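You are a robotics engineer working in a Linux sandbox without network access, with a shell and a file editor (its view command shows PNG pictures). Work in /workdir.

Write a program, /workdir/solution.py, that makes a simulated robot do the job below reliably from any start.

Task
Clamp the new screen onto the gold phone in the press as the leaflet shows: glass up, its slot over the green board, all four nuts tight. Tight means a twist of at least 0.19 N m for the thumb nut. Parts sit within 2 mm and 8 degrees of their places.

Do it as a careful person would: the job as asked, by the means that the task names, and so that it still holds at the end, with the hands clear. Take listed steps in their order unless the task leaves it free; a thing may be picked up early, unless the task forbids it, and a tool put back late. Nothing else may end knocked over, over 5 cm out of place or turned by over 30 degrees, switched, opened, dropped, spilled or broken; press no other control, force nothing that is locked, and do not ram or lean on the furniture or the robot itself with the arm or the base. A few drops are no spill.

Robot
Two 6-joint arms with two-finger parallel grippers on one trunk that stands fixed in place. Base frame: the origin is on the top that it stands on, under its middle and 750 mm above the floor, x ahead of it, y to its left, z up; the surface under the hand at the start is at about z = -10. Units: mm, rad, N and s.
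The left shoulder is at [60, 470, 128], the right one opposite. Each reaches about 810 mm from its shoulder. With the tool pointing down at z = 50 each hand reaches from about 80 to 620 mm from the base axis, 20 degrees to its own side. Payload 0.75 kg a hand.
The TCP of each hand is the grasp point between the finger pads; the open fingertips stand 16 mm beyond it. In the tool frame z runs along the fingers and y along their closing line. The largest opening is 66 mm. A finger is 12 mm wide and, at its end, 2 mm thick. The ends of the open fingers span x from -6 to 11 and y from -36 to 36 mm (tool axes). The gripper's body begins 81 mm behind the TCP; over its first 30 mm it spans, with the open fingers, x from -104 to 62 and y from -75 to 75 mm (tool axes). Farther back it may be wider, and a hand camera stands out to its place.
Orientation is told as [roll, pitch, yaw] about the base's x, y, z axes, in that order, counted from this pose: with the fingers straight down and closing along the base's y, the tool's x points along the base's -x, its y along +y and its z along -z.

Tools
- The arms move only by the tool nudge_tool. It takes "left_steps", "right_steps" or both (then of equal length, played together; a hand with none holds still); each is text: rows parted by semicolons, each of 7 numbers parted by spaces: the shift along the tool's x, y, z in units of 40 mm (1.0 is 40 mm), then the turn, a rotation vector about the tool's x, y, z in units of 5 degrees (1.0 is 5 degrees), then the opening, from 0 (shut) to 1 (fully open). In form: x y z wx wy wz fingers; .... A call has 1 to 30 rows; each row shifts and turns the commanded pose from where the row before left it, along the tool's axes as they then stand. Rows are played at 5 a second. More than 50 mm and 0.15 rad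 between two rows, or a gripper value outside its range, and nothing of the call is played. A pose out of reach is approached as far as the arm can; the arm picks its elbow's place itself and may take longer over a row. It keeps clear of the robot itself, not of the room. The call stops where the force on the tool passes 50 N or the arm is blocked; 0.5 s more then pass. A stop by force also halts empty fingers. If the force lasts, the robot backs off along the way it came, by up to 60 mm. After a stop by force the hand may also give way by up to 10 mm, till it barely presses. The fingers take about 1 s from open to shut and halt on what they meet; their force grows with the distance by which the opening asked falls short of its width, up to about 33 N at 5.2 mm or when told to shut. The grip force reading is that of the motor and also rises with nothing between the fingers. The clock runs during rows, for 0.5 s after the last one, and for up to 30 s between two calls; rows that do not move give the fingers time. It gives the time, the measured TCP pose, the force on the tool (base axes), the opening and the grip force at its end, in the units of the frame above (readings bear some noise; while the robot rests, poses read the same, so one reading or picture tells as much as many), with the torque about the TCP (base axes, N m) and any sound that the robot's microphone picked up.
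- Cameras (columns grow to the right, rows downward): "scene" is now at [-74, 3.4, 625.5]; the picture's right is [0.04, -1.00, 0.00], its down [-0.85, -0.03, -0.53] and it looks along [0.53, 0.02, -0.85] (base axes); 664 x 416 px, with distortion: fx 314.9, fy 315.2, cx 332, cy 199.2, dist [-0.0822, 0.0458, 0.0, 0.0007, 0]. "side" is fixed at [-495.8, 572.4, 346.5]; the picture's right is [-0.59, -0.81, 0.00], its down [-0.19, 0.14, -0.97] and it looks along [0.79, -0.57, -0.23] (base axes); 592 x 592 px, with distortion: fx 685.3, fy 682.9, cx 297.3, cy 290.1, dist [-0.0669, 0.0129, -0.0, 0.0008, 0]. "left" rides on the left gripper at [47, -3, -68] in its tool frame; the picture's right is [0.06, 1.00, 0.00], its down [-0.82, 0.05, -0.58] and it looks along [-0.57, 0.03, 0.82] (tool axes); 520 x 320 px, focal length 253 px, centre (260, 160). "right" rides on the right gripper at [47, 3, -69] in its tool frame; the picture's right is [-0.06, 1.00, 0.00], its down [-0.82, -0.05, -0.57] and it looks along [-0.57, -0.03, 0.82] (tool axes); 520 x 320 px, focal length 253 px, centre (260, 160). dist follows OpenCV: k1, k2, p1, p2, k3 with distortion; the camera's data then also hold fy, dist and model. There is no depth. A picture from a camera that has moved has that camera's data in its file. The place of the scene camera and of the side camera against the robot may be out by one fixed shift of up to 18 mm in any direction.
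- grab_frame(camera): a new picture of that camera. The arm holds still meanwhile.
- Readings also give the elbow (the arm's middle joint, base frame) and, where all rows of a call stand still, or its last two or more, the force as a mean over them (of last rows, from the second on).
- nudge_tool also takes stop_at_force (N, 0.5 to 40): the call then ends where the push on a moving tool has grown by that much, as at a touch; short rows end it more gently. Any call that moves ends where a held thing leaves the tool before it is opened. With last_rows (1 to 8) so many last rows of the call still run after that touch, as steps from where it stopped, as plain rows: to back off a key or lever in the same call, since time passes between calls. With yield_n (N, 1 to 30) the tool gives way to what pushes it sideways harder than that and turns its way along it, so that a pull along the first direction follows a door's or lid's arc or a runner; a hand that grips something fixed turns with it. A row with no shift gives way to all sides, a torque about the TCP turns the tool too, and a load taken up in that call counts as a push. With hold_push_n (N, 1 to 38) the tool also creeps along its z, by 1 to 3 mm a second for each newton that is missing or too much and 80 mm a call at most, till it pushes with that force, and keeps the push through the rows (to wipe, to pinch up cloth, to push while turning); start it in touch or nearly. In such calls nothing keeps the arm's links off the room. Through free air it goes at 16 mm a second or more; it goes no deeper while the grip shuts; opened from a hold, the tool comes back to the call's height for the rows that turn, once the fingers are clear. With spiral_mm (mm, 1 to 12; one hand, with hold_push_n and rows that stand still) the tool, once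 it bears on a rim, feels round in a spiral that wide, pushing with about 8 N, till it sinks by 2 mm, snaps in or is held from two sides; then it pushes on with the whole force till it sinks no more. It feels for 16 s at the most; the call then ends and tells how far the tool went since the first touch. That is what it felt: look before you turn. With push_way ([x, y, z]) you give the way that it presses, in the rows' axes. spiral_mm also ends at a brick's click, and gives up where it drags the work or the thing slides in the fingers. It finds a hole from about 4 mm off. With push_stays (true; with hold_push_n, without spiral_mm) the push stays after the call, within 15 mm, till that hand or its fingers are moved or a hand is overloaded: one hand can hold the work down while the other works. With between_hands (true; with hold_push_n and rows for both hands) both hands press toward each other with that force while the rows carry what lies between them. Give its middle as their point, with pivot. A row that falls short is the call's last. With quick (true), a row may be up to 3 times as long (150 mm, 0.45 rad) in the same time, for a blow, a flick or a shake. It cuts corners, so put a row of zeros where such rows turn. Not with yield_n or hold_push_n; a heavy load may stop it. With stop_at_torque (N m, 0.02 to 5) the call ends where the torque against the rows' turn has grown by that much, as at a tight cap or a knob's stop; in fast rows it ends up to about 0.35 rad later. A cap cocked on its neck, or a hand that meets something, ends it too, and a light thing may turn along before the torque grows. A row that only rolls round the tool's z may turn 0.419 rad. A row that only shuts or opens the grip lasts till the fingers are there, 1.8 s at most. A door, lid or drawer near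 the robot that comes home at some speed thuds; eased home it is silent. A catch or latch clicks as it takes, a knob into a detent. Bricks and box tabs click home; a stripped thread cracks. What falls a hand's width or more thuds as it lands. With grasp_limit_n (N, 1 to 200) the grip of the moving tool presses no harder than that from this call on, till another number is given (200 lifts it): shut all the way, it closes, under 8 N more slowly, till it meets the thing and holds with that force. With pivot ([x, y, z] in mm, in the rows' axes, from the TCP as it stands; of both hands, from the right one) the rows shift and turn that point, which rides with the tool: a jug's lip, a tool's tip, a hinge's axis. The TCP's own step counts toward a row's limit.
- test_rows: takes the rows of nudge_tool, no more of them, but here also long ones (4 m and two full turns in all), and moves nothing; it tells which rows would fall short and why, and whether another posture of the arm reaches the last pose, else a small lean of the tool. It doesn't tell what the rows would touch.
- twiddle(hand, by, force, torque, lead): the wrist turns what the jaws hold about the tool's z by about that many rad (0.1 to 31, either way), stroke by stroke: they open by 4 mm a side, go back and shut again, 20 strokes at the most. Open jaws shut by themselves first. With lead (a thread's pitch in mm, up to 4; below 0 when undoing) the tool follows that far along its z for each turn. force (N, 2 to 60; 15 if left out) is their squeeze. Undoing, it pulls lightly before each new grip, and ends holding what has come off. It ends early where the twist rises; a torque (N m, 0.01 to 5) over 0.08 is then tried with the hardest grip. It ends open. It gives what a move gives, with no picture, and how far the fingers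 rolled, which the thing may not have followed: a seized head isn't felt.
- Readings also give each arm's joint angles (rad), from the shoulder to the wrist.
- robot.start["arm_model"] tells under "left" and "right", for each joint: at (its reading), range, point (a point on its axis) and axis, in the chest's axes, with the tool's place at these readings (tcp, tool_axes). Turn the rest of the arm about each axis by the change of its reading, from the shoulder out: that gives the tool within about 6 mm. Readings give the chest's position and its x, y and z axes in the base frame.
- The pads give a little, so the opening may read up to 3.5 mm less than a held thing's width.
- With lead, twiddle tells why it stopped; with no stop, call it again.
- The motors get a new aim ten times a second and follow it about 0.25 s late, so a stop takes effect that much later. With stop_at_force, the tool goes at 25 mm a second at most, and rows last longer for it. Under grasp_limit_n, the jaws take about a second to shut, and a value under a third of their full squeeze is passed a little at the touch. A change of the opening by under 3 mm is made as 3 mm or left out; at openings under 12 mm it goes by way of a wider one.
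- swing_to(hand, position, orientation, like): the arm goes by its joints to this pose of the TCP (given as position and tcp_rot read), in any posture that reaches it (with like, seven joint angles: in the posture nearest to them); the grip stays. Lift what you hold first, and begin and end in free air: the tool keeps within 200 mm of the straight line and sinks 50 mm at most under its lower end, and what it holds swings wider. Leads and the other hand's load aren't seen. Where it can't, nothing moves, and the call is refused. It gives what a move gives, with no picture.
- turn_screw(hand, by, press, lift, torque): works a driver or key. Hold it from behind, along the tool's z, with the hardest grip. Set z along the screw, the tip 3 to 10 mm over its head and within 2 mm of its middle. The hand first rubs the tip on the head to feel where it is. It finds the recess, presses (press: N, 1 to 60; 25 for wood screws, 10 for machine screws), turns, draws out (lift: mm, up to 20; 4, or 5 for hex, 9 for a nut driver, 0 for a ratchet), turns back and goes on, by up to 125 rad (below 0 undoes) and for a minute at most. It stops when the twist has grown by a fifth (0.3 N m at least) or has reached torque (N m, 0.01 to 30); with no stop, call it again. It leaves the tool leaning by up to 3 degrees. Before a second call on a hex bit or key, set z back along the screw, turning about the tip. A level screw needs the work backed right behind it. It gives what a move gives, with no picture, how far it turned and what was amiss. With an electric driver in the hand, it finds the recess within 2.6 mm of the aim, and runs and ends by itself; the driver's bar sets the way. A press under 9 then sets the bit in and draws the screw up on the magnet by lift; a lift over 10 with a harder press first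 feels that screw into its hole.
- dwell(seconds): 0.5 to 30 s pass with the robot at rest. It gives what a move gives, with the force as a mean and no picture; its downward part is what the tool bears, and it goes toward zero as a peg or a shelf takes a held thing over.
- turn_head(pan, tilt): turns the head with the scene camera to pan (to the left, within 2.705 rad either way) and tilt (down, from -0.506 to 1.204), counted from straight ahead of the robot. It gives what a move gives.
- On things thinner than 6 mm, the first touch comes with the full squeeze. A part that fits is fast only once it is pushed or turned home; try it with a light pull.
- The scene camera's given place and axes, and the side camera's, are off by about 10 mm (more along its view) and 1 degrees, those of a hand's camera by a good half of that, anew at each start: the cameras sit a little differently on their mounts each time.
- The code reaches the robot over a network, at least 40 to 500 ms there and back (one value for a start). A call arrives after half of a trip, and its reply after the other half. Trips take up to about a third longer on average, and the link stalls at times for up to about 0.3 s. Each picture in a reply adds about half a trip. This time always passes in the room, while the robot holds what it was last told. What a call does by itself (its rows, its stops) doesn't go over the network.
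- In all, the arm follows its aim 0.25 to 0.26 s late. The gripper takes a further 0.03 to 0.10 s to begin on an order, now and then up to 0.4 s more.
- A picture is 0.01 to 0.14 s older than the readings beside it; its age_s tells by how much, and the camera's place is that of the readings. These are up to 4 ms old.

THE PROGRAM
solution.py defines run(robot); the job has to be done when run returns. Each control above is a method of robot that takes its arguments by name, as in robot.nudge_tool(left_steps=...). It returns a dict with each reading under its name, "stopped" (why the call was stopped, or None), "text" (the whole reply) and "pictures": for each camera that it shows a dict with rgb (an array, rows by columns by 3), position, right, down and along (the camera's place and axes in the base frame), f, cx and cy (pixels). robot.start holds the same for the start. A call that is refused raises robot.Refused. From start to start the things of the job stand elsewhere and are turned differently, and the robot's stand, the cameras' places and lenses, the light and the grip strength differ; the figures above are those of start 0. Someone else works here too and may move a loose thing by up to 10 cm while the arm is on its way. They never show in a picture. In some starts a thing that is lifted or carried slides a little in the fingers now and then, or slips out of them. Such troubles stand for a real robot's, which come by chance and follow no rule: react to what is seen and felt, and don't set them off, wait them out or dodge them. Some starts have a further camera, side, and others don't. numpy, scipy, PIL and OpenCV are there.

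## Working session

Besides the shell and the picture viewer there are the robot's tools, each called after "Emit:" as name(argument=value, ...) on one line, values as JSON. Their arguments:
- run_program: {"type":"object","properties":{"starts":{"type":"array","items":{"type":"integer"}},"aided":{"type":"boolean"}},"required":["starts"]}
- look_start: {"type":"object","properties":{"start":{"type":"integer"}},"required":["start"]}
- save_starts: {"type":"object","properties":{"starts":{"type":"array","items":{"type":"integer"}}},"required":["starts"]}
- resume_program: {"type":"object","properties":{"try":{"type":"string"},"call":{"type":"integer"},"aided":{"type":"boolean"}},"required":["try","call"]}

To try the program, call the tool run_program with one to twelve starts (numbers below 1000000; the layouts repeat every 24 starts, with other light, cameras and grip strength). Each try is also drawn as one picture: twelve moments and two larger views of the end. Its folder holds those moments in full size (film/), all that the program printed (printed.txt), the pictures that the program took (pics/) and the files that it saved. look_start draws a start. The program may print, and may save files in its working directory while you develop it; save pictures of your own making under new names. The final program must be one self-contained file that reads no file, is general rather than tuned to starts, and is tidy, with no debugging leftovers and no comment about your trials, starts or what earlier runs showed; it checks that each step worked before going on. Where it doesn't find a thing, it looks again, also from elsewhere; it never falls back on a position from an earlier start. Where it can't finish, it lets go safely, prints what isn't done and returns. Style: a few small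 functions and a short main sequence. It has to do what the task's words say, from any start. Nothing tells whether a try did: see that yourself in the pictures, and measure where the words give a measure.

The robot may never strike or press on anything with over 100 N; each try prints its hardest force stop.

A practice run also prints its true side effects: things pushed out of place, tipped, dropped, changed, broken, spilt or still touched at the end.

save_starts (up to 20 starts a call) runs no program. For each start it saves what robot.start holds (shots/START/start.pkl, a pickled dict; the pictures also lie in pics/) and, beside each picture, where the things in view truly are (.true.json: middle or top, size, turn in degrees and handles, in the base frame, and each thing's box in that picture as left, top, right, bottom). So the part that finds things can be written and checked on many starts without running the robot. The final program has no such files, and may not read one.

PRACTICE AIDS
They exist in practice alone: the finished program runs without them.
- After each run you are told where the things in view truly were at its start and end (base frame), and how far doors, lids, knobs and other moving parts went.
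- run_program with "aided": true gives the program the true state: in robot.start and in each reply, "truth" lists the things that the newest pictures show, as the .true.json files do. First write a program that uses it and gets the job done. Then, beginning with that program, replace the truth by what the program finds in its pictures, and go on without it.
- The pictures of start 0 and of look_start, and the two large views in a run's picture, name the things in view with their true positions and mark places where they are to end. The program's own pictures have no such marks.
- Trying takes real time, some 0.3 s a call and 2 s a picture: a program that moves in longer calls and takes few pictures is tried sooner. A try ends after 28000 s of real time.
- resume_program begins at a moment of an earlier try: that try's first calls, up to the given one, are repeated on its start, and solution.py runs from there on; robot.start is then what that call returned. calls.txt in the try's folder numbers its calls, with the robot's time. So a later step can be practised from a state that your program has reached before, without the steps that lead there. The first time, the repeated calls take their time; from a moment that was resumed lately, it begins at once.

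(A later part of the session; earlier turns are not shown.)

```bash
cd /workdir && ls && wc -l src/*.py && cat src/a_core.py
```

```text
aims.pkl
dev
ed.py
mk
mont.py
old
pics
plot.py
rooms.pkl
runs
shots
solution.py
src
src_ctx4
start0
t17.pkl
t17.py
t18.py
t19.py
t20.pkl
t20.py
t21.py
t22.py
t23.py
t24.py
t25.py
t26.py
t27.py
t28.py
t29.py
t30.py
t31.py
t32.py
t_load.py
tr.py
tt
tx.py
v
vl.py
vm.py
x_aim.py
x_cal.py
x_dev.py
x_jos.py
x_rel.py
x_step.py
x_tw.py
zoom.py
  551 src/a_core.py
   63 src/b_find.py
   98 src/c_calib.py
  238 src/d_world.py
  101 src/e_plan.py
  202 src/f_act.py
  115 src/g_nuts.py
   71 src/h_job.py
 1439 total
"""Clamp a new screen onto a phone in a screw press, in the order of the press's leaflet.

Lengths are in mm and angles in rad. Poses are 4 x 4 matrices. A part's frame lies at the middle of
its underside. A hand's frame lies between the fingertips, with z toward the wrist and x away from
the hand's camera. The kit's measures are nominal; their common scale is measured at each start.
"""
from collections import namedtuple
from contextlib import suppress
from copy import copy
from itertools import islice, product

import cv2
import numpy as np
from numpy import pi
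from numpy.linalg import inv, norm
from scipy.linalg import block_diag
from scipy.optimize import least_squares
from scipy.spatial.transform import Rotation


class Trouble(Exception):
    """A step did not work out."""


# ---------------------------------------------------------------- poses

def pose(place=(0, 0, 0), turn=(0, 0, 0)):
    frame = np.eye(4)
    frame[:3, :3] = cv2.Rodrigues(np.array(turn, float))[0]
    frame[:3, 3] = place
    return frame


def level(place, yaw=0.0):
    return pose(place, (0, 0, yaw))


def from_axes(place, axes):
    return pose(place, Rotation.from_matrix(np.transpose(axes)).as_rotvec())


def twist(frame):
    return np.r_[frame[:3, 3], Rotation.from_matrix(frame[:3, :3]).as_rotvec()]


def apply(frame, points):
    return np.asarray(points) @ frame[:3, :3].T + frame[:3, 3]


def raised(frame, height):
    return pose((0, 0, height)) @ frame


def at_height(frame, height):
    return raised(frame, height - frame[2, 3])


def sized(frame, scale):
    return pose(frame[:3, 3] * (scale - 1)) @ frame


def bearing(vector):
    return np.arctan2(vector[1], vector[0])


def wrapped(angle):
    return (angle + pi) % (2 * pi) - pi


def apart(a, b):
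    return norm(a[:2, 3] - b[:2, 3])


def spread(*deviations):
    return np.diag(np.square(deviations))


# ---------------------------------------------------------------- shapes

DARK = np.array([-1, -1, -1]) / 3
GOLD = np.array([0.5, 0.3, -0.8])
BLUE = np.array([-0.5, -0.2, 0.7])
RED = np.array([0.8, -0.7, -0.1])
GREEN = np.array([-0.6, 0.8, -0.2])

DECK = 14
HOLES = [(68.5, 0), (50, 36), (50, -36), (-50, 36), (-50, -36), (-68.5, 0)]
STUDS = [(31, 48), (-31, -48), (31, -48), (-31, 48)]
STUD_TOP = 72
SLABS = {"phone": (124, 59, 8), "screen": (123.5, 58.5, 2.4), "pad": (123, 58, 6),
         "plate": (123, 58, 10), "bar": (122, 18, 10), "tray": (120, 74, 14), "press": (180, 124, DECK)}
ROUNDS = {"peg": [(9, 5.8), (30, 5.8), (36, 3.6)], "washer": [(0, 9.9), (6, 9.9)],
          "nut": [(4, 12.9), (14, 12.9)]}
STACK = {"phone": 2, "screen": 10, "pad": 12.4, "plate": 18.4}
PIN = 2.8
TOPPLED = pose((-20, 0, 6), (0, pi / 2, 0))
SLOPE = pose(turn=(0, -pi / 3, 0))


def block(xs, ys, zs):
    return np.stack(np.meshgrid(xs, ys, zs), -1).reshape(-1, 3)


def ring(x, y, z, radius, count=24):
    turn = np.arange(count) * 2 * pi / count
    return np.c_[x + radius * np.cos(turn), y + radius * np.sin(turn), np.full(count, z)]


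def oblong(length, width, z, radius=0.01, x=0.0):
    turn = (np.arange(4)[:, None] + np.linspace(0, 1, 5)).ravel() * pi / 2
    signs = np.repeat([(1, 1), (-1, 1), (-1, -1), (1, -1)], 5, axis=0)
    corners = signs * (length / 2 - radius, width / 2 - radius) + (x, 0)
    return np.c_[corners + radius * np.c_[np.cos(turn), np.sin(turn)], np.full(20, z)]


def edges(line, colour, count, closed=True):
    """Rows of point, tangent and the colour that the line's left side has more of."""
    line = np.vstack([line, line[:1]]) if closed else np.array(line, float)
    steps = np.diff(line, axis=0)
    ends = np.cumsum(norm(steps, axis=1))
    along = (np.arange(count) + 0.5) / count * ends[-1]
    index = np.searchsorted(ends, along)
    tangents = steps[index] / norm(steps[index], axis=1, keepdims=True)
    points = line[index + 1] - tangents * (ends[index] - along)[:, None]
    return np.c_[points, tangents, np.tile(colour, (count, 1))]


def silhouette(points, eye):
    """The points that bound a convex body, anticlockwise as the eye sees them."""
    back = (eye - points.mean(0)) / norm(eye - points.mean(0))
    across = np.cross((0.1, 1, 0.2), back)
    rays = (points - eye) / ((eye - points) @ back)[:, None]
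    plane = np.c_[rays @ across, rays @ np.cross(back, across)]
    return points[cv2.convexHull(np.float32(plane * 1000), returnPoints=False).ravel()]


def body(kind):
    if kind == "toppled peg":
        return apply(TOPPLED, np.vstack([body("peg"), ring(0, 0, 0, PIN)]))
    if kind == "leaflet":
        return apply(SLOPE, block((5, 220), (-216, 216), 0))
    if kind in ROUNDS:
        return np.vstack([ring(0, 0, z, radius) for z, radius in ROUNDS[kind]])
    length, width, height = SLABS[kind]
    return np.vstack([oblong(length, width, z, 8 if 50 < width < 60 else 1) for z in (0, height)])


def press_edges(eye):
    rim = edges(oblong(180, 124, DECK), BLUE, 120)
    rim[np.cross(eye - rim[:, :3], rim[:, 3:6])[:, 2] > 0, 6:] -= 0.7 * DARK
    found = [rim, edges(oblong(116, 52, DECK + 2), DARK, 60)]
    found += [edges(ring(x, y, DECK, 2.95), DARK, 10) for x, y in HOLES]
    for x, y in STUDS:
        side = np.cross((0, 0, 1), eye - (x, y, 0))
        side *= 4.05 / norm(side)
        low, high = np.array([x, y, DECK + 35]), np.array([x, y, DECK + 47])
        found += [edges([low + side, high + side], -DARK, 5, False),
                  edges([high - side, low - side], -DARK, 5, False)]
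    return found


def peg_edges(eye):
    pin = edges(silhouette(np.vstack([ring(0, 0, z, PIN) for z in (0.5, 9)]), eye), GOLD, 20)
    points = pin[:, :3]
    crossing = points + (eye - points) * (9 - points[:, 2:]) / np.maximum(eye[2] - points[:, 2:], 1e-6)
    return [edges(silhouette(body("peg"), eye), GOLD, 48),
            pin[(points[:, 2] < 8) & (norm(crossing[:, :2], axis=1) > 6.5)]]


def outline(kind, eye):
    """The edges of a thing that an eye in its frame sees."""
    if kind == "press":
        return np.vstack(press_edges(eye))
    if kind == "peg":
        return np.vstack(peg_edges(eye))
    if kind == "toppled peg":
        rows = outline("peg", apply(inv(TOPPLED), eye))
        return np.c_[apply(TOPPLED, rows[:, :3]), rows[:, 3:6] @ TOPPLED[:3, :3].T, rows[:, 6:]]
    if kind == "leaflet":
        line = apply(SLOPE, [(150, 216, 0), (0, 216, 0), (0, -216, 0), (150, -216, 0)])
        return edges(line, BLUE - DARK, 70, False)
    if kind == "corner":
        return edges([(-450, 0, 0), (0, 0, 0), (0, 300, 0)], GOLD, 80, False)
    if kind == "shaded washer":
        return edges(silhouette(body("washer"), eye), GOLD, 48)
    top = body(kind)[:, 2].max()
    face = body(kind)[body(kind)[:, 2] == top]
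    if kind == "washer":
        found = [edges(face, GOLD - DARK, 48), edges(ring(0, 0, top, 4.3), DARK, 16)]
    elif kind == "nut":
        found = [edges(silhouette(body(kind), eye), DARK + BLUE, 48), edges(ring(0, 0, top, 4.25), DARK, 12)]
    elif kind == "phone":
        found = [edges(oblong(118, 54, top, 6), 0.6 * DARK + BLUE, 60),
                 edges(oblong(67.5, 40.2, top, 1, -11.6), DARK, 32),
                 edges(oblong(22.7, 43.5, top, x=43.2), GREEN, 32)]
    elif kind == "screen":
        found = [edges(face, BLUE - DARK, 60), edges(oblong(92, 51.5, top), DARK, 60),
                 edges(oblong(2.6, 19, top, 1.2, 53.8), DARK, 14)]
    elif kind == "bar":
        found = [edges(silhouette(body(kind), eye), RED, 70)]
        found += [edges(ring(x, 0, top, 4.1), DARK, 12) for x in (-48, 48)]
    elif kind == "tray":
        found = [edges(face, -DARK, 50)]
        found += [edges(ring(x, y, top, 3.5), DARK, 6) for x in (-42, 0, 42) for y in (-21, 21)]
    else:
        found = [edges(face, BLUE - 0.4 * DARK * (kind == "plate"), 90)]
    return np.vstack(found)


def finger_corners(width, side, up):
    """A finger's section, up from its tip: near outer, near inner, far inner and far outer corner."""
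    near, far = -8.25 - 0.2 * up, 1.7 + 0.362 * up
    inner, outer = side * (width / 2 + 0.1 * up), side * (width / 2 + 1.65 + 0.436 * up)
    return np.array([(near, outer, up), (near, inner, up), (far, inner, up), (far, outer, up)])


def finger_edges(width):
    found = []
    for side in (1, -1):
        tip, root = finger_corners(width, side, 0), finger_corners(width, side, 36)
        for line, count in (([root[0], tip[0]], 24), (tip[1:3], 10), ([tip[2], root[2]], 24)):
            found.append(edges(line[::side], DARK, count, False))
    return np.vstack(found)


# ---------------------------------------------------------------- pictures

EDGE_BIAS = 0.25


class View:
    """A picture with the pose of its camera."""

    def __init__(self, picture, camera):
        self.rgb = cv2.GaussianBlur(np.float32(picture["rgb"]), (0, 0), 0.7) + 12
        self.log = np.log(self.rgb)
        self.camera = camera
        self.focal = np.array([picture["f"], picture.get("fy", picture["f"])])
        self.centre = np.array([picture["cx"], picture["cy"]]) - 0.5
        self.lens = picture.get("dist", (0, 0))
        self.free = np.zeros(self.rgb.shape[:2], np.float32)
        self.free[2:-2, 2:-2] = 1

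    @property
    def eye(self):
        return self.camera[:3, 3]

    def pixels(self, points):
        local = apply(inv(self.camera), points)
        flat = local[..., :2] / np.maximum(local[..., 2:], 1)
        square = np.minimum((flat ** 2).sum(-1, keepdims=True), 2)
        return flat * (1 + self.lens[0] * square + self.lens[1] * square ** 2) * self.focal + self.centre

    @staticmethod
    def read(image, pixels):
        """The image's values at these pixels; zero outside it."""
        spots = np.float32(pixels).reshape(-1, 2)
        padded = np.resize(spots, (len(spots) // 512 + 1, 512, 2))
        values = cv2.remap(image, padded, None, cv2.INTER_LINEAR).reshape(-1, *image.shape[2:])
        return values[:len(spots)].reshape(pixels.shape[:-1] + image.shape[2:])

    def without(self, bodies):
        """This view, with what lies behind these convex bodies left out of all fits."""
        view = copy(self)
        view.free = self.free.copy()
        for points in bodies:
            hull = cv2.convexHull(np.int32(np.clip(self.pixels(points), -9999, 9999)))
            cv2.fillConvexPoly(view.free, hull, 0)
            cv2.polylines(view.free, [hull], True, 0, 7)
        return view

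    def edge_gaps(self, spots, normals, colours, reach):
        """How far along each normal an edge lies, which spots are in view and which have an edge."""
        steps = np.arange(-reach - 1, reach + 1.1, 0.5)
        strip = self.read(self.rgb, spots[:, None] + steps[:, None] * normals[:, None])
        slope = (strip[:, :-2] - strip[:, 2:]) / (strip.mean(1, keepdims=True) + 1)
        strength, steps = np.einsum("nsc,nc->ns", slope, colours), steps[1:-1]
        low, mid, high = strength[:, :-2], strength[:, 1:-1], strength[:, 2:]
        peaks = mid * (mid >= low) * (mid >= high) * np.exp(-0.5 * (steps[1:-1] / reach) ** 2)
        best = np.arange(len(spots)), peaks.argmax(1)
        shift = (low - high)[best] / np.minimum((low - 2 * mid + high)[best], -1e-9) / 4
        gaps = steps[1:-1][best[1]] + np.clip(shift, -0.5, 0.5)
        seen = self.read(self.free, spots) > 0.99
        return gaps, seen, seen & (peaks[best] > 0.02)

    def fit(self, shape, guess, doubt, slop, about=None):
        """The pose near the guess at which a shape's edges meet the picture's.

        doubt is the guess's covariance as a twist in its own frame, or in the frame `about`; slop is
        how far its edges may lie from their places. Also gives the share of the edges in view that
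        are met, and the doubt that is left.
        """
        about = guess if about is None else about
        inside, prior, state = inv(about) @ guess, block_diag(inv(doubt), EDGE_BIAS ** -2), np.zeros(7)
        widest = max(slop * self.focal[0] / norm(self.eye - guess[:3, 3]), 2.5)

        def placed(x):
            return about @ pose(x[:3], x[3:6]) @ inside

        for reach in [*np.geomspace(widest, 2, 2 + int(2.5 * np.log(widest / 2))), 2]:
            rows = shape(apply(inv(placed(state)), self.eye))
            spots = self.pixels(apply(placed(state), rows[:, :3]))
            along = self.pixels(apply(placed(state), rows[:, :3] + 0.1 * rows[:, 3:6])) - spots
            normals = along[:, ::-1] * (-1, 1) / (norm(along, axis=1, keepdims=True) + 1e-9)
            gaps, seen, found = self.edge_gaps(spots + state[6] * normals, normals, rows[:, 6:], reach)
            moved = [self.pixels(apply(placed(state + step), rows[:, :3])) for step in np.eye(7)[:6] * 1e-4]
            slopes = np.c_[((moved - spots) * normals).sum(-1).T * 1e4, np.ones(len(rows))]
            step = np.zeros(7)
            for _ in range(8):
                weights = found / (1 + ((gaps - slopes @ step) * 4 / reach) ** 2)
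                weights *= 4 * min(1, 30 / (weights.sum() + 1))
                left = inv(slopes.T * weights @ slopes + prior)
                step = left @ (slopes.T * weights @ gaps - prior @ state)
            state += step
        met = found & (abs(gaps - slopes @ step) < 0.9)
        return placed(state), met.sum() / max(seen.sum(), 10, 0.1 * len(rows)), left[:6, :6]

    def match(self, shape, eye, places, yaws, gap):
        """Scores a shape, seen from this eye, at many level poses by the contrast across its edges."""
        rows = shape(eye)
        inward = np.cross(eye - rows[:, :3], rows[:, 3:6])
        inward *= gap / norm(inward, axis=1, keepdims=True)
        pairs = np.array([rows[:, :3] + inward, rows[:, :3] - inward])
        scores, chosen = np.zeros(len(places)), np.arange(len(places))
        for stride in (5, 1):
            x, y, z = np.moveaxis(pairs[:, ::stride], -1, 0)
            for part in np.array_split(chosen, len(chosen) // 4000 + 1):
                cos, sin = np.cos(yaws[part, None, None]), np.sin(yaws[part, None, None])
                turned = np.stack([cos * x - sin * y, sin * x + cos * y, z + 0 * cos], -1)
                spots = self.pixels(turned + places[part, None, None])
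                values, seen = self.read(self.log, spots), self.read(self.free, spots).min(1) > 0.99
                contrast = np.tanh(((values[:, 0] - values[:, 1]) * rows[::stride, 6:]).sum(-1) / 0.2)
                scores[part] = (contrast * seen).sum(1) / np.maximum(seen.sum(1), 0.7 * x.shape[1])
            chosen = np.argsort(-scores)[:1500] if stride > 1 else chosen[np.argsort(-scores[chosen])]
        return [(level(places[index], yaws[index]), scores[index]) for index in chosen]


# ---------------------------------------------------------------- arms

TIPS = pose((0, 0, 16), (0, pi, 0))
MOUNTS = {"left": pose((46.2, -3.08, -68.62), (-0.4901, -0.4617, 1.4593)),
          "right": pose((46.1, 2.78, -67.53), (-0.4689, -0.4979, 1.5741))}
FULL_OPENING = 66
WRIST = (0, 0, 216)
SPAN = 599
GRIPPER = np.vstack([block((-62, -46, -31), (-21, -7, 7, 21), (68, 97)),
                     block((-32, 0, 32), np.linspace(-75, 75, 11), (97, 130)),
                     block((55, 80, 104), (-30, 0, 30), (108, 150))]
                    + [ring(0, 0, z, 48, 10) for z in (170, 220, 260)])


def finger_bodies(width):
    for side in (1, -1):
        corners = [finger_corners(width, side, up) for up in (0, 45)]
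        yield np.vstack(corners + [corners[1] + (-8, 0, 5)])
        yield block((-22, 16), side * (width / 2 + np.array([8, 34])), (56, 85))


def camera_of(picture):
    return from_axes(picture["position"], [picture[axis] for axis in ("right", "down", "along")])


class Arm:
    """An arm with the errors of its joints' zeros and of its camera's mount taken out."""

    def __init__(self, robot, name):
        model, used = robot.start["arm_model"][name], [0, 1, 3, 4, 5, 6]
        chest = np.array(robot.start["chest position"])
        self.robot, self.name, self.side = robot, name, 1 if name == "left" else -1
        self.zero, self.axes = np.array(model["at"])[used], np.array(model["axis"])[used]
        self.axes /= norm(self.axes, axis=1, keepdims=True)
        self.pivots = np.array(model["point"])[used] + chest
        self.home = from_axes(model["tcp"] + chest, model["tool_axes"]) @ TIPS
        self.mount = inv(TIPS) @ MOUNTS[name]
        self.limits = np.array(model["range"])[used]
        self.offsets, self.lead, self.opening = np.zeros(6), np.zeros(6), FULL_OPENING
        self.note(robot.start)

    def forward(self, joints):
        """The hand's pose at these joint angles, and its Jacobian."""
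        frame, axes, pivots = np.eye(4), [], []
        for axis, pivot, angle in zip(self.axes, self.pivots, joints - self.zero):
            axes.append(frame[:3, :3] @ axis)
            pivots.append(apply(frame, pivot))
            frame = frame @ pose(pivot, axis * angle) @ pose(-pivot)
        frame = frame @ self.home
        return frame, np.c_[np.cross(axes, frame[:3, 3] - pivots), axes].T

    def solve(self, target, joints):
        for _ in range(30):
            frame, jacobian = self.forward(joints)
            step = np.linalg.solve(jacobian, np.r_[(target - frame)[:3, 3], twist(target @ inv(frame))[3:]])
            joints = joints + step / max(1, abs(step).max() / 0.3)
            if abs(step).max() < 1e-5:
                return joints
        raise Trouble("a pose is out of the %s arm's reach" % self.name)

    def note(self, reply):
        place, angles = reply[self.name + "_position"], reply[self.name + "_tcp_rot"]
        tool = pose(place, Rotation.from_euler("xyz", angles).as_rotvec()) @ pose(turn=(0, pi, 0))
        self.joints = self.solve(tool @ TIPS, np.delete(reply[self.name + "_joint angles"], 2))
        self.width, self.stopped = reply[self.name + "_width"], reply.get("stopped")
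        self.support, self.torque = reply[self.name + "_wrist_force"][2], reply[self.name + "_wrist_torque"][2]

    @property
    def hand(self):
        return self.forward(self.joints + self.offsets)[0]

    def outward(self, frame):
        """The way from the shoulder to the wrist with the hand at this pose."""
        return apply(frame, WRIST) - self.pivots[1]

    def within_reach(self, frame):
        """This pose, drawn in as far as the arm needs, or pushed out till the elbow is clear of the wall."""
        way, radii = self.outward(frame), np.arange(160, 400, 5)
        heading = way[:2] / norm(way[:2])
        lean = np.arctan2(way[2], radii) + np.arccos(np.minimum(np.hypot(way[2], radii) / SPAN, 1)) + 0.28
        nearest = radii[np.argmax(50 * abs(heading[0]) - 320 * np.cos(lean) * heading[1] < 125)]
        radius = np.clip(norm(way[:2]), nearest, np.sqrt(max(SPAN ** 2 - way[2] ** 2, 0)))
        return pose((*heading * radius - way[:2], 0)) @ frame

    def posture(self, frame):
        """The motor angles that put the hand at this pose."""
        joints = self.solve(frame, np.array([bearing(self.outward(frame)), 0.4, 1.4, 0, 1.4, 0]))
        return wrapped(joints - self.offsets)

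    def reaches(self, frame):
        """Whether the arm can hold this pose clear of its joints' limits and of a straight wrist."""
        if apart(self.within_reach(frame), frame) > 2:
            return False
        try:
            joints = self.posture(frame)
        except Trouble:
            return False
        inside = (self.limits[:, 0] + 0.07 < joints) & (joints < self.limits[:, 1] - 0.07)
        return inside.all() and joints[2] > 0.3 and abs(joints[3]) < 1.7 and joints[4] > 0.4

    def viewpoint(self, point, height, back, swing=0.0):
        """A pose that shows a point between the fingers, from about this far above and back from it."""
        place = apply(level(point, bearing(point - self.pivots[1]) + swing), (-back, 0, height))
        for _ in range(4):
            way = point - place
            pitch = 0.4 - np.arctan2(norm(way[:2]), height)
            frame = self.within_reach(level(place, bearing(way)) @ pose(turn=(0, pitch, 0)))
            place = frame[:3, 3]
        return frame

    def slack(self):
        """How far each joint's command has to lead it before friction lets it move."""
        stretch = (norm(self.outward(self.hand)[:2]) / 575) ** 2
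        return np.array([3.5, 6 + 9 * stretch, 5 + 4 * stretch, 1.5, 1.5, 4]) / 1000

    def route(self, joints, target, pace):
        """Motor angles along a straight line; the wrist rolls the way that stays within its range."""
        start, goal = self.forward(joints + self.offsets)[0], self.posture(target)
        roll = goal[5] - joints[5]
        end = self.forward(np.r_[goal[:5], joints[5]] + self.offsets)[0]
        shift, turn = (end - start)[:3, 3], twist(inv(start) @ end)[3:]
        count = int(np.ceil(1.25 * max(norm(shift) / pace, (norm(turn) + abs(roll)) / 0.125) + 1e-9))
        path, joints = [], joints + self.offsets
        for share in np.arange(1, count + 1) / count:
            share -= np.sin(2 * pi * share) / (8 * pi)
            joints = self.solve(pose(shift * share) @ start @ pose(turn=turn * share), joints)
            path.append(joints - self.offsets + np.eye(6)[5] * roll * share)
        return path

    def row(self, start, end):
        """The step between two sets of motor angles, in nudge_tool's units."""
        tools = [self.forward(joints)[0] @ inv(TIPS) for joints in (start, end)]
        return twist(inv(tools[0]) @ tools[1]) / np.repeat([40, np.radians(5)], 3)

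    def send(self, rows, aim, options):
        text = "; ".join(" ".join("%.5f" % value for value in row) for row in rows)
        self.note(self.robot.nudge_tool(**{self.name + "_steps": text}, **options))
        self.lead = np.zeros(6) if self.stopped else aim - self.joints

    def play(self, aims, **options):
        """Leads the joints' commands through these angles, from the present command on."""
        path = [self.joints + self.lead]
        for aim in aims:
            shift, turn = norm(self.row(path[-1], aim).reshape(2, 3), axis=1)
            path += list(np.linspace(path[-1], aim, 2 + int(max(shift / 1.2, turn / 1.65)))[1:])
        for start in range(0, len(path) - 1, 30):
            part = path[start:start + 31]
            rows = [(*self.row(a, b), self.opening / FULL_OPENING) for a, b in zip(part, part[1:])]
            self.send(rows, part[-1], options)
            if self.stopped:
                break

    def push(self, *targets, pace=35, **options):
        """Moves along straight lines, on which the hand may meet something."""
        slack, path, lead, aims = self.slack(), [self.joints], self.lead, []
        for target in targets:
            path += self.route(path[-1], target, pace)
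        for start, end in zip(path, path[1:]):
            lead = np.clip(lead + 8 * (end - start), -slack, slack)
            aims += [end + lead] if aims else [start + lead, end + lead]
        self.play(aims + aims[-1:] * 3, **options)
        return lead

    def move(self, *targets, pace=35):
        """Moves through free air, where nothing but friction keeps the joints from their commands."""
        self.lead = self.push(*targets, pace=pace)
        if self.stopped:
            raise Trouble("the %s arm was stopped: %s" % (self.name, self.stopped))

    def travel(self, target, height):
        """Goes to a pose, crossing the table no lower than this height."""
        ends = [self.within_reach(at_height(frame, height)) for frame in (self.hand, target) if frame[2, 3] < height - 5]
        self.move(*ends, target)

    def trim(self, target, point):
        """Brings a point of the hand's frame over its place at the target, by the wrist alone."""
        frame, jacobian = self.forward(self.joints + self.offsets)
        lever = frame[:3, :3] @ point
        slopes = (jacobian[:3] + np.cross(jacobian[3:].T, lever).T)[:2, 3:5]
        step = np.zeros(6)
        step[3:5] = np.linalg.solve(slopes, (apply(target, point) - apply(frame, point))[:2])
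        lead = self.lead
        self.play([self.joints + lead + step] * 3)
        self.lead = lead
        self.snap()

    def ease(self):
        """Takes the push out of the joints' commands."""
        self.play([self.joints])

    def grip(self, opening, **options):
        self.opening = min(opening, FULL_OPENING)
        self.play([self.joints + self.lead] * 2, **options)

    def turn(self, *stages, **options):
        """Rolls the wrist clockwise in stages, each an opening of the fingers and an angle."""
        rows, aim = [], self.joints + self.lead
        for self.opening, angle in stages:
            count = int(abs(angle) / 0.415) + 1
            rows += [(0, 0, 0, 0, 0, np.degrees(step) / 5, self.opening / FULL_OPENING)
                     for step in [0] + [angle / count] * count]
            aim[5] -= self.side * angle
        self.send(rows, aim, options)

    def snap(self):
        """A picture from the hand; its camera's place also gives the finest reading of the joints."""
        picture = self.robot.grab_frame(camera=self.name)["pictures"][self.name]
        self.joints = self.solve(camera_of(picture) @ inv(MOUNTS[self.name]) @ TIPS, self.joints)
        return picture

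    def look(self):
        picture = self.snap()
        return View(picture, self.hand @ self.mount).without(apply(self.hand, points)
                                                             for points in finger_bodies(self.width))
```

```bash
cd /workdir && cat src/b_find.py src/c_calib.py
```

```text
# ---------------------------------------------------------------- finding things

HOLDER = 11


def scaled(kind, scale):
    return lambda eye: outline(kind, eye / scale) * np.r_[np.ones(3) * scale, np.ones(6)]


def seeds(view, kind, floor, step):
    """Places whose colour in the view suits this kind of thing; floor gives their heights."""
    x, y = np.mgrid[-60:660:step, -680:480:step]
    places = np.stack(np.broadcast_arrays(x, y, floor(x, y)), -1)
    spots = view.pixels(places + (0, 0, 20 if kind == "peg" else 8))
    farthest = view.eye[2] * (1.2 if kind == "toppled peg" else 1.6)
    seen = (view.read(view.free, spots) > 0.99) & (norm(places - view.eye, axis=-1) < farthest)
    if not seen.any():
        return places[seen]
    red, green, blue = np.moveaxis(view.read(view.log, spots), -1, 0)
    warmth, wood = red - blue, np.median((red - blue)[seen])
    suits = {"peg": warmth > wood + 0.35, "toppled peg": warmth > wood + 0.3, "washer": warmth > wood + 0.1,
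             "pad": warmth < -0.35, "bar": red - green > 0.55, "leaflet": x > 350,
             "tray": (warmth > 0.2) & (red > np.median(red[seen]))}.get(kind, abs(warmth) < 0.3)
    size = {"press": 80, "bar": 10, "peg": 6, "toppled peg": 8, "washer": 18, "nut": 20}.get(kind, 40)
    share = cv2.blur(np.float32(suits & seen), (size // step, size // step))
    return places[share > (0.35 if size < 30 else 0.6)]


def likely_poses(view, kind, scale, floor, step, count):
    """Level poses at which the view may show a kind of thing, best first."""
    places = seeds(view, kind, floor, step)
    if kind in ROUNDS:
        eye, yaws = np.array([200, 0, 330]), bearing((view.eye - places).T)
    else:
        turns = {"leaflet": np.arange(-0.6, 0.6, 0.04), "toppled peg": np.arange(0, 2 * pi, 0.2)}.get(
            kind, np.arange(0, 2 * pi if kind in ("phone", "screen") else pi, step / 60))
        eye, yaws = np.array([0, 0, 2000]), np.tile(turns, len(places))
        places = np.repeat(places, len(turns), axis=0)
    found = []
    for frame, score in view.match(scaled(kind, scale), eye, places, yaws, 0.8 * step):
        if score > 0.25 and len(found) < count and all(apart(frame, other) > 12 for other in found):
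            found.append(frame)
    return found


def contrast(view, shape, frame):
    return view.match(shape, apply(inv(frame), view.eye), frame[None, :3, 3], bearing(frame[:, :1]), 2)[0][1]


def sight_press(view, table):
    """The press in a view whose camera's pose and the kit's scale are only roughly known."""
    fits = []
    for scale in (0.8, 0.88, 0.96, 1.05, 1.15):
        shape = scaled("press", scale)
        for guess in likely_poses(view, "press", scale, lambda x, y: table, 10, 2):
            frame, share, _ = view.fit(shape, guess, spread(15, 15, 20, 0.06, 0.06, 0.1), 12)
            if share > 0.6 and contrast(view, shape, frame) > 0.25:
                fits.append((share, frame, scale))
    if not fits:
        raise Trouble("the press is not in view")
    return max(fits, key=lambda fit: fit[0])[1:]


# ---------------------------------------------------------------- calibration

PRESS_VIEWS = [(185, 80, 0), (135, 90, 0), (125, 50, 1.2), (140, 130, 0.9), (230, 170, 0),
               (140, 130, -0.9), (125, 50, -1.2), (125, 25, 0)]
CLEAR = 135


def park(arm, table):
    arm.travel(level((300, 400 * arm.side, table + 190)), table + CLEAR)


def measure_mount(arm):
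    """Finds where the camera sits from the fingers' outline in its pictures."""
    shifts = np.mgrid[-18:19:1.5, -18:19:1.5, -24:25:3].reshape(3, -1).T
    fits = []
    for opening in (30, 48, FULL_OPENING):
        arm.grip(opening)
        view = View(arm.snap(), arm.mount)
        fingers = lambda eye: finger_edges(arm.width)
        guess = view.match(fingers, view.eye, shifts, np.zeros(len(shifts)), 1)[0][0]
        frame, share, _ = view.fit(fingers, guess, spread(3, 3, 3, 0.004, 0.004, 0.004), 1.5, arm.mount)
        if share > 0.7:
            fits.append(twist(inv(frame)))
    if not fits:
        raise Trouble("the %s camera does not show the fingers clearly" % arm.name)
    shift = np.median(fits, axis=0)
    arm.mount = pose(shift[:3], shift[3:]) @ arm.mount


class Calibration:
    """Fits the joints' zeros, the cameras' mounts, the press's pose and the kit's scale to sightings."""

    def __init__(self, arms, press):
        self.arms, self.mounts, self.sightings = arms, [arm.mount for arm in arms], []
        self.prior = np.r_[np.zeros(24), press[:3, 3], bearing(press[:, 0]), 1]
        self.leeway = np.r_[np.tile([0.04] * 6 + [0.5] * 3 + [0.004] * 3, 2), 20, 20, 6, 0.05, 0.06]
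        self.state = self.prior
        self.take(self.state)

    def take(self, state):
        for arm, mount, values in zip(self.arms, self.mounts, state[:24].reshape(2, 12)):
            arm.offsets, arm.mount = values[:6], mount @ pose(values[6:9], values[9:])
        self.press, self.scale = level(state[24:27], state[27]), state[28]

    def errors(self, state):
        """Where each sighting puts the press, as a twist from where it is taken to be."""
        self.take(state)
        return np.array([twist(inv(self.press) @ arm.forward(joints + arm.offsets)[0] @ arm.mount
                               @ sized(seen, self.scale)) for arm, joints, seen in self.sightings])

    def add(self, arm, view):
        scale, doubt = self.scale, spread(10, 10, 10, 0.04, 0.04, 0.04)
        frame, share, _ = view.fit(scaled("press", scale), self.press, doubt, 9)
        if share < 0.7:
            frame, scale = sight_press(view, self.press[2, 3])
        if frame[:3, 0] @ self.press[:3, 0] < 0:
            frame = frame @ level((0, 0, 0), pi)
        seen = inv(view.camera) @ view.fit(scaled("press", scale), frame, 4 * doubt, 2)[0]
        self.sightings.append((arm, arm.joints, sized(seen, 1 / scale)))
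        self.state = least_squares(self.misfit, self.state, x_scale=self.leeway, max_nfev=8).x
        self.take(self.state)

    def circle(self, arm):
        """Looks at the press from all the sides that an arm reaches; gives the number of sightings."""
        for height, back, swing in PRESS_VIEWS:
            target = arm.viewpoint(self.press[:3, 3], height, back, swing)
            if arm.reaches(target):
                arm.move(target)
                with suppress(Trouble):
                    self.add(arm, arm.look())
        park(arm, self.press[2, 3])
        return sum(sighting[0] is arm for sighting in self.sightings)

    def misfit(self, state):
        errors = self.errors(state) / (0.3, 0.3, 0.5, 0.003, 0.003, 0.002)
        return np.r_[errors.ravel(), (state - self.prior) / self.leeway]


def scene_view(robot, pan=0.0, tilt=1.0):
    robot.turn_head(pan=pan, tilt=tilt)
    picture = robot.grab_frame(camera="scene")["pictures"]["scene"]
    return View(picture, camera_of(picture))


def calibrate(robot, arms):
    """Sights the press with both hands' cameras, again if the sightings do not agree."""
    for pan in (0, -0.3, 0.3):
        with suppress(Trouble):
            view = scene_view(robot, pan)
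            frame = sight_press(view, -5)[0]
            way = frame[:3, 3] - view.eye
            fit = Calibration(arms, level(view.eye + way * (-5 - view.eye[2]) / way[2], bearing(frame[:, 0])))
            if min(fit.circle(arm) for arm in arms) >= 4 and abs(fit.errors(fit.state)[:, :3]).max() < 2:
                return fit
            fit.take(fit.prior)
    raise Trouble("the press was not found")
```

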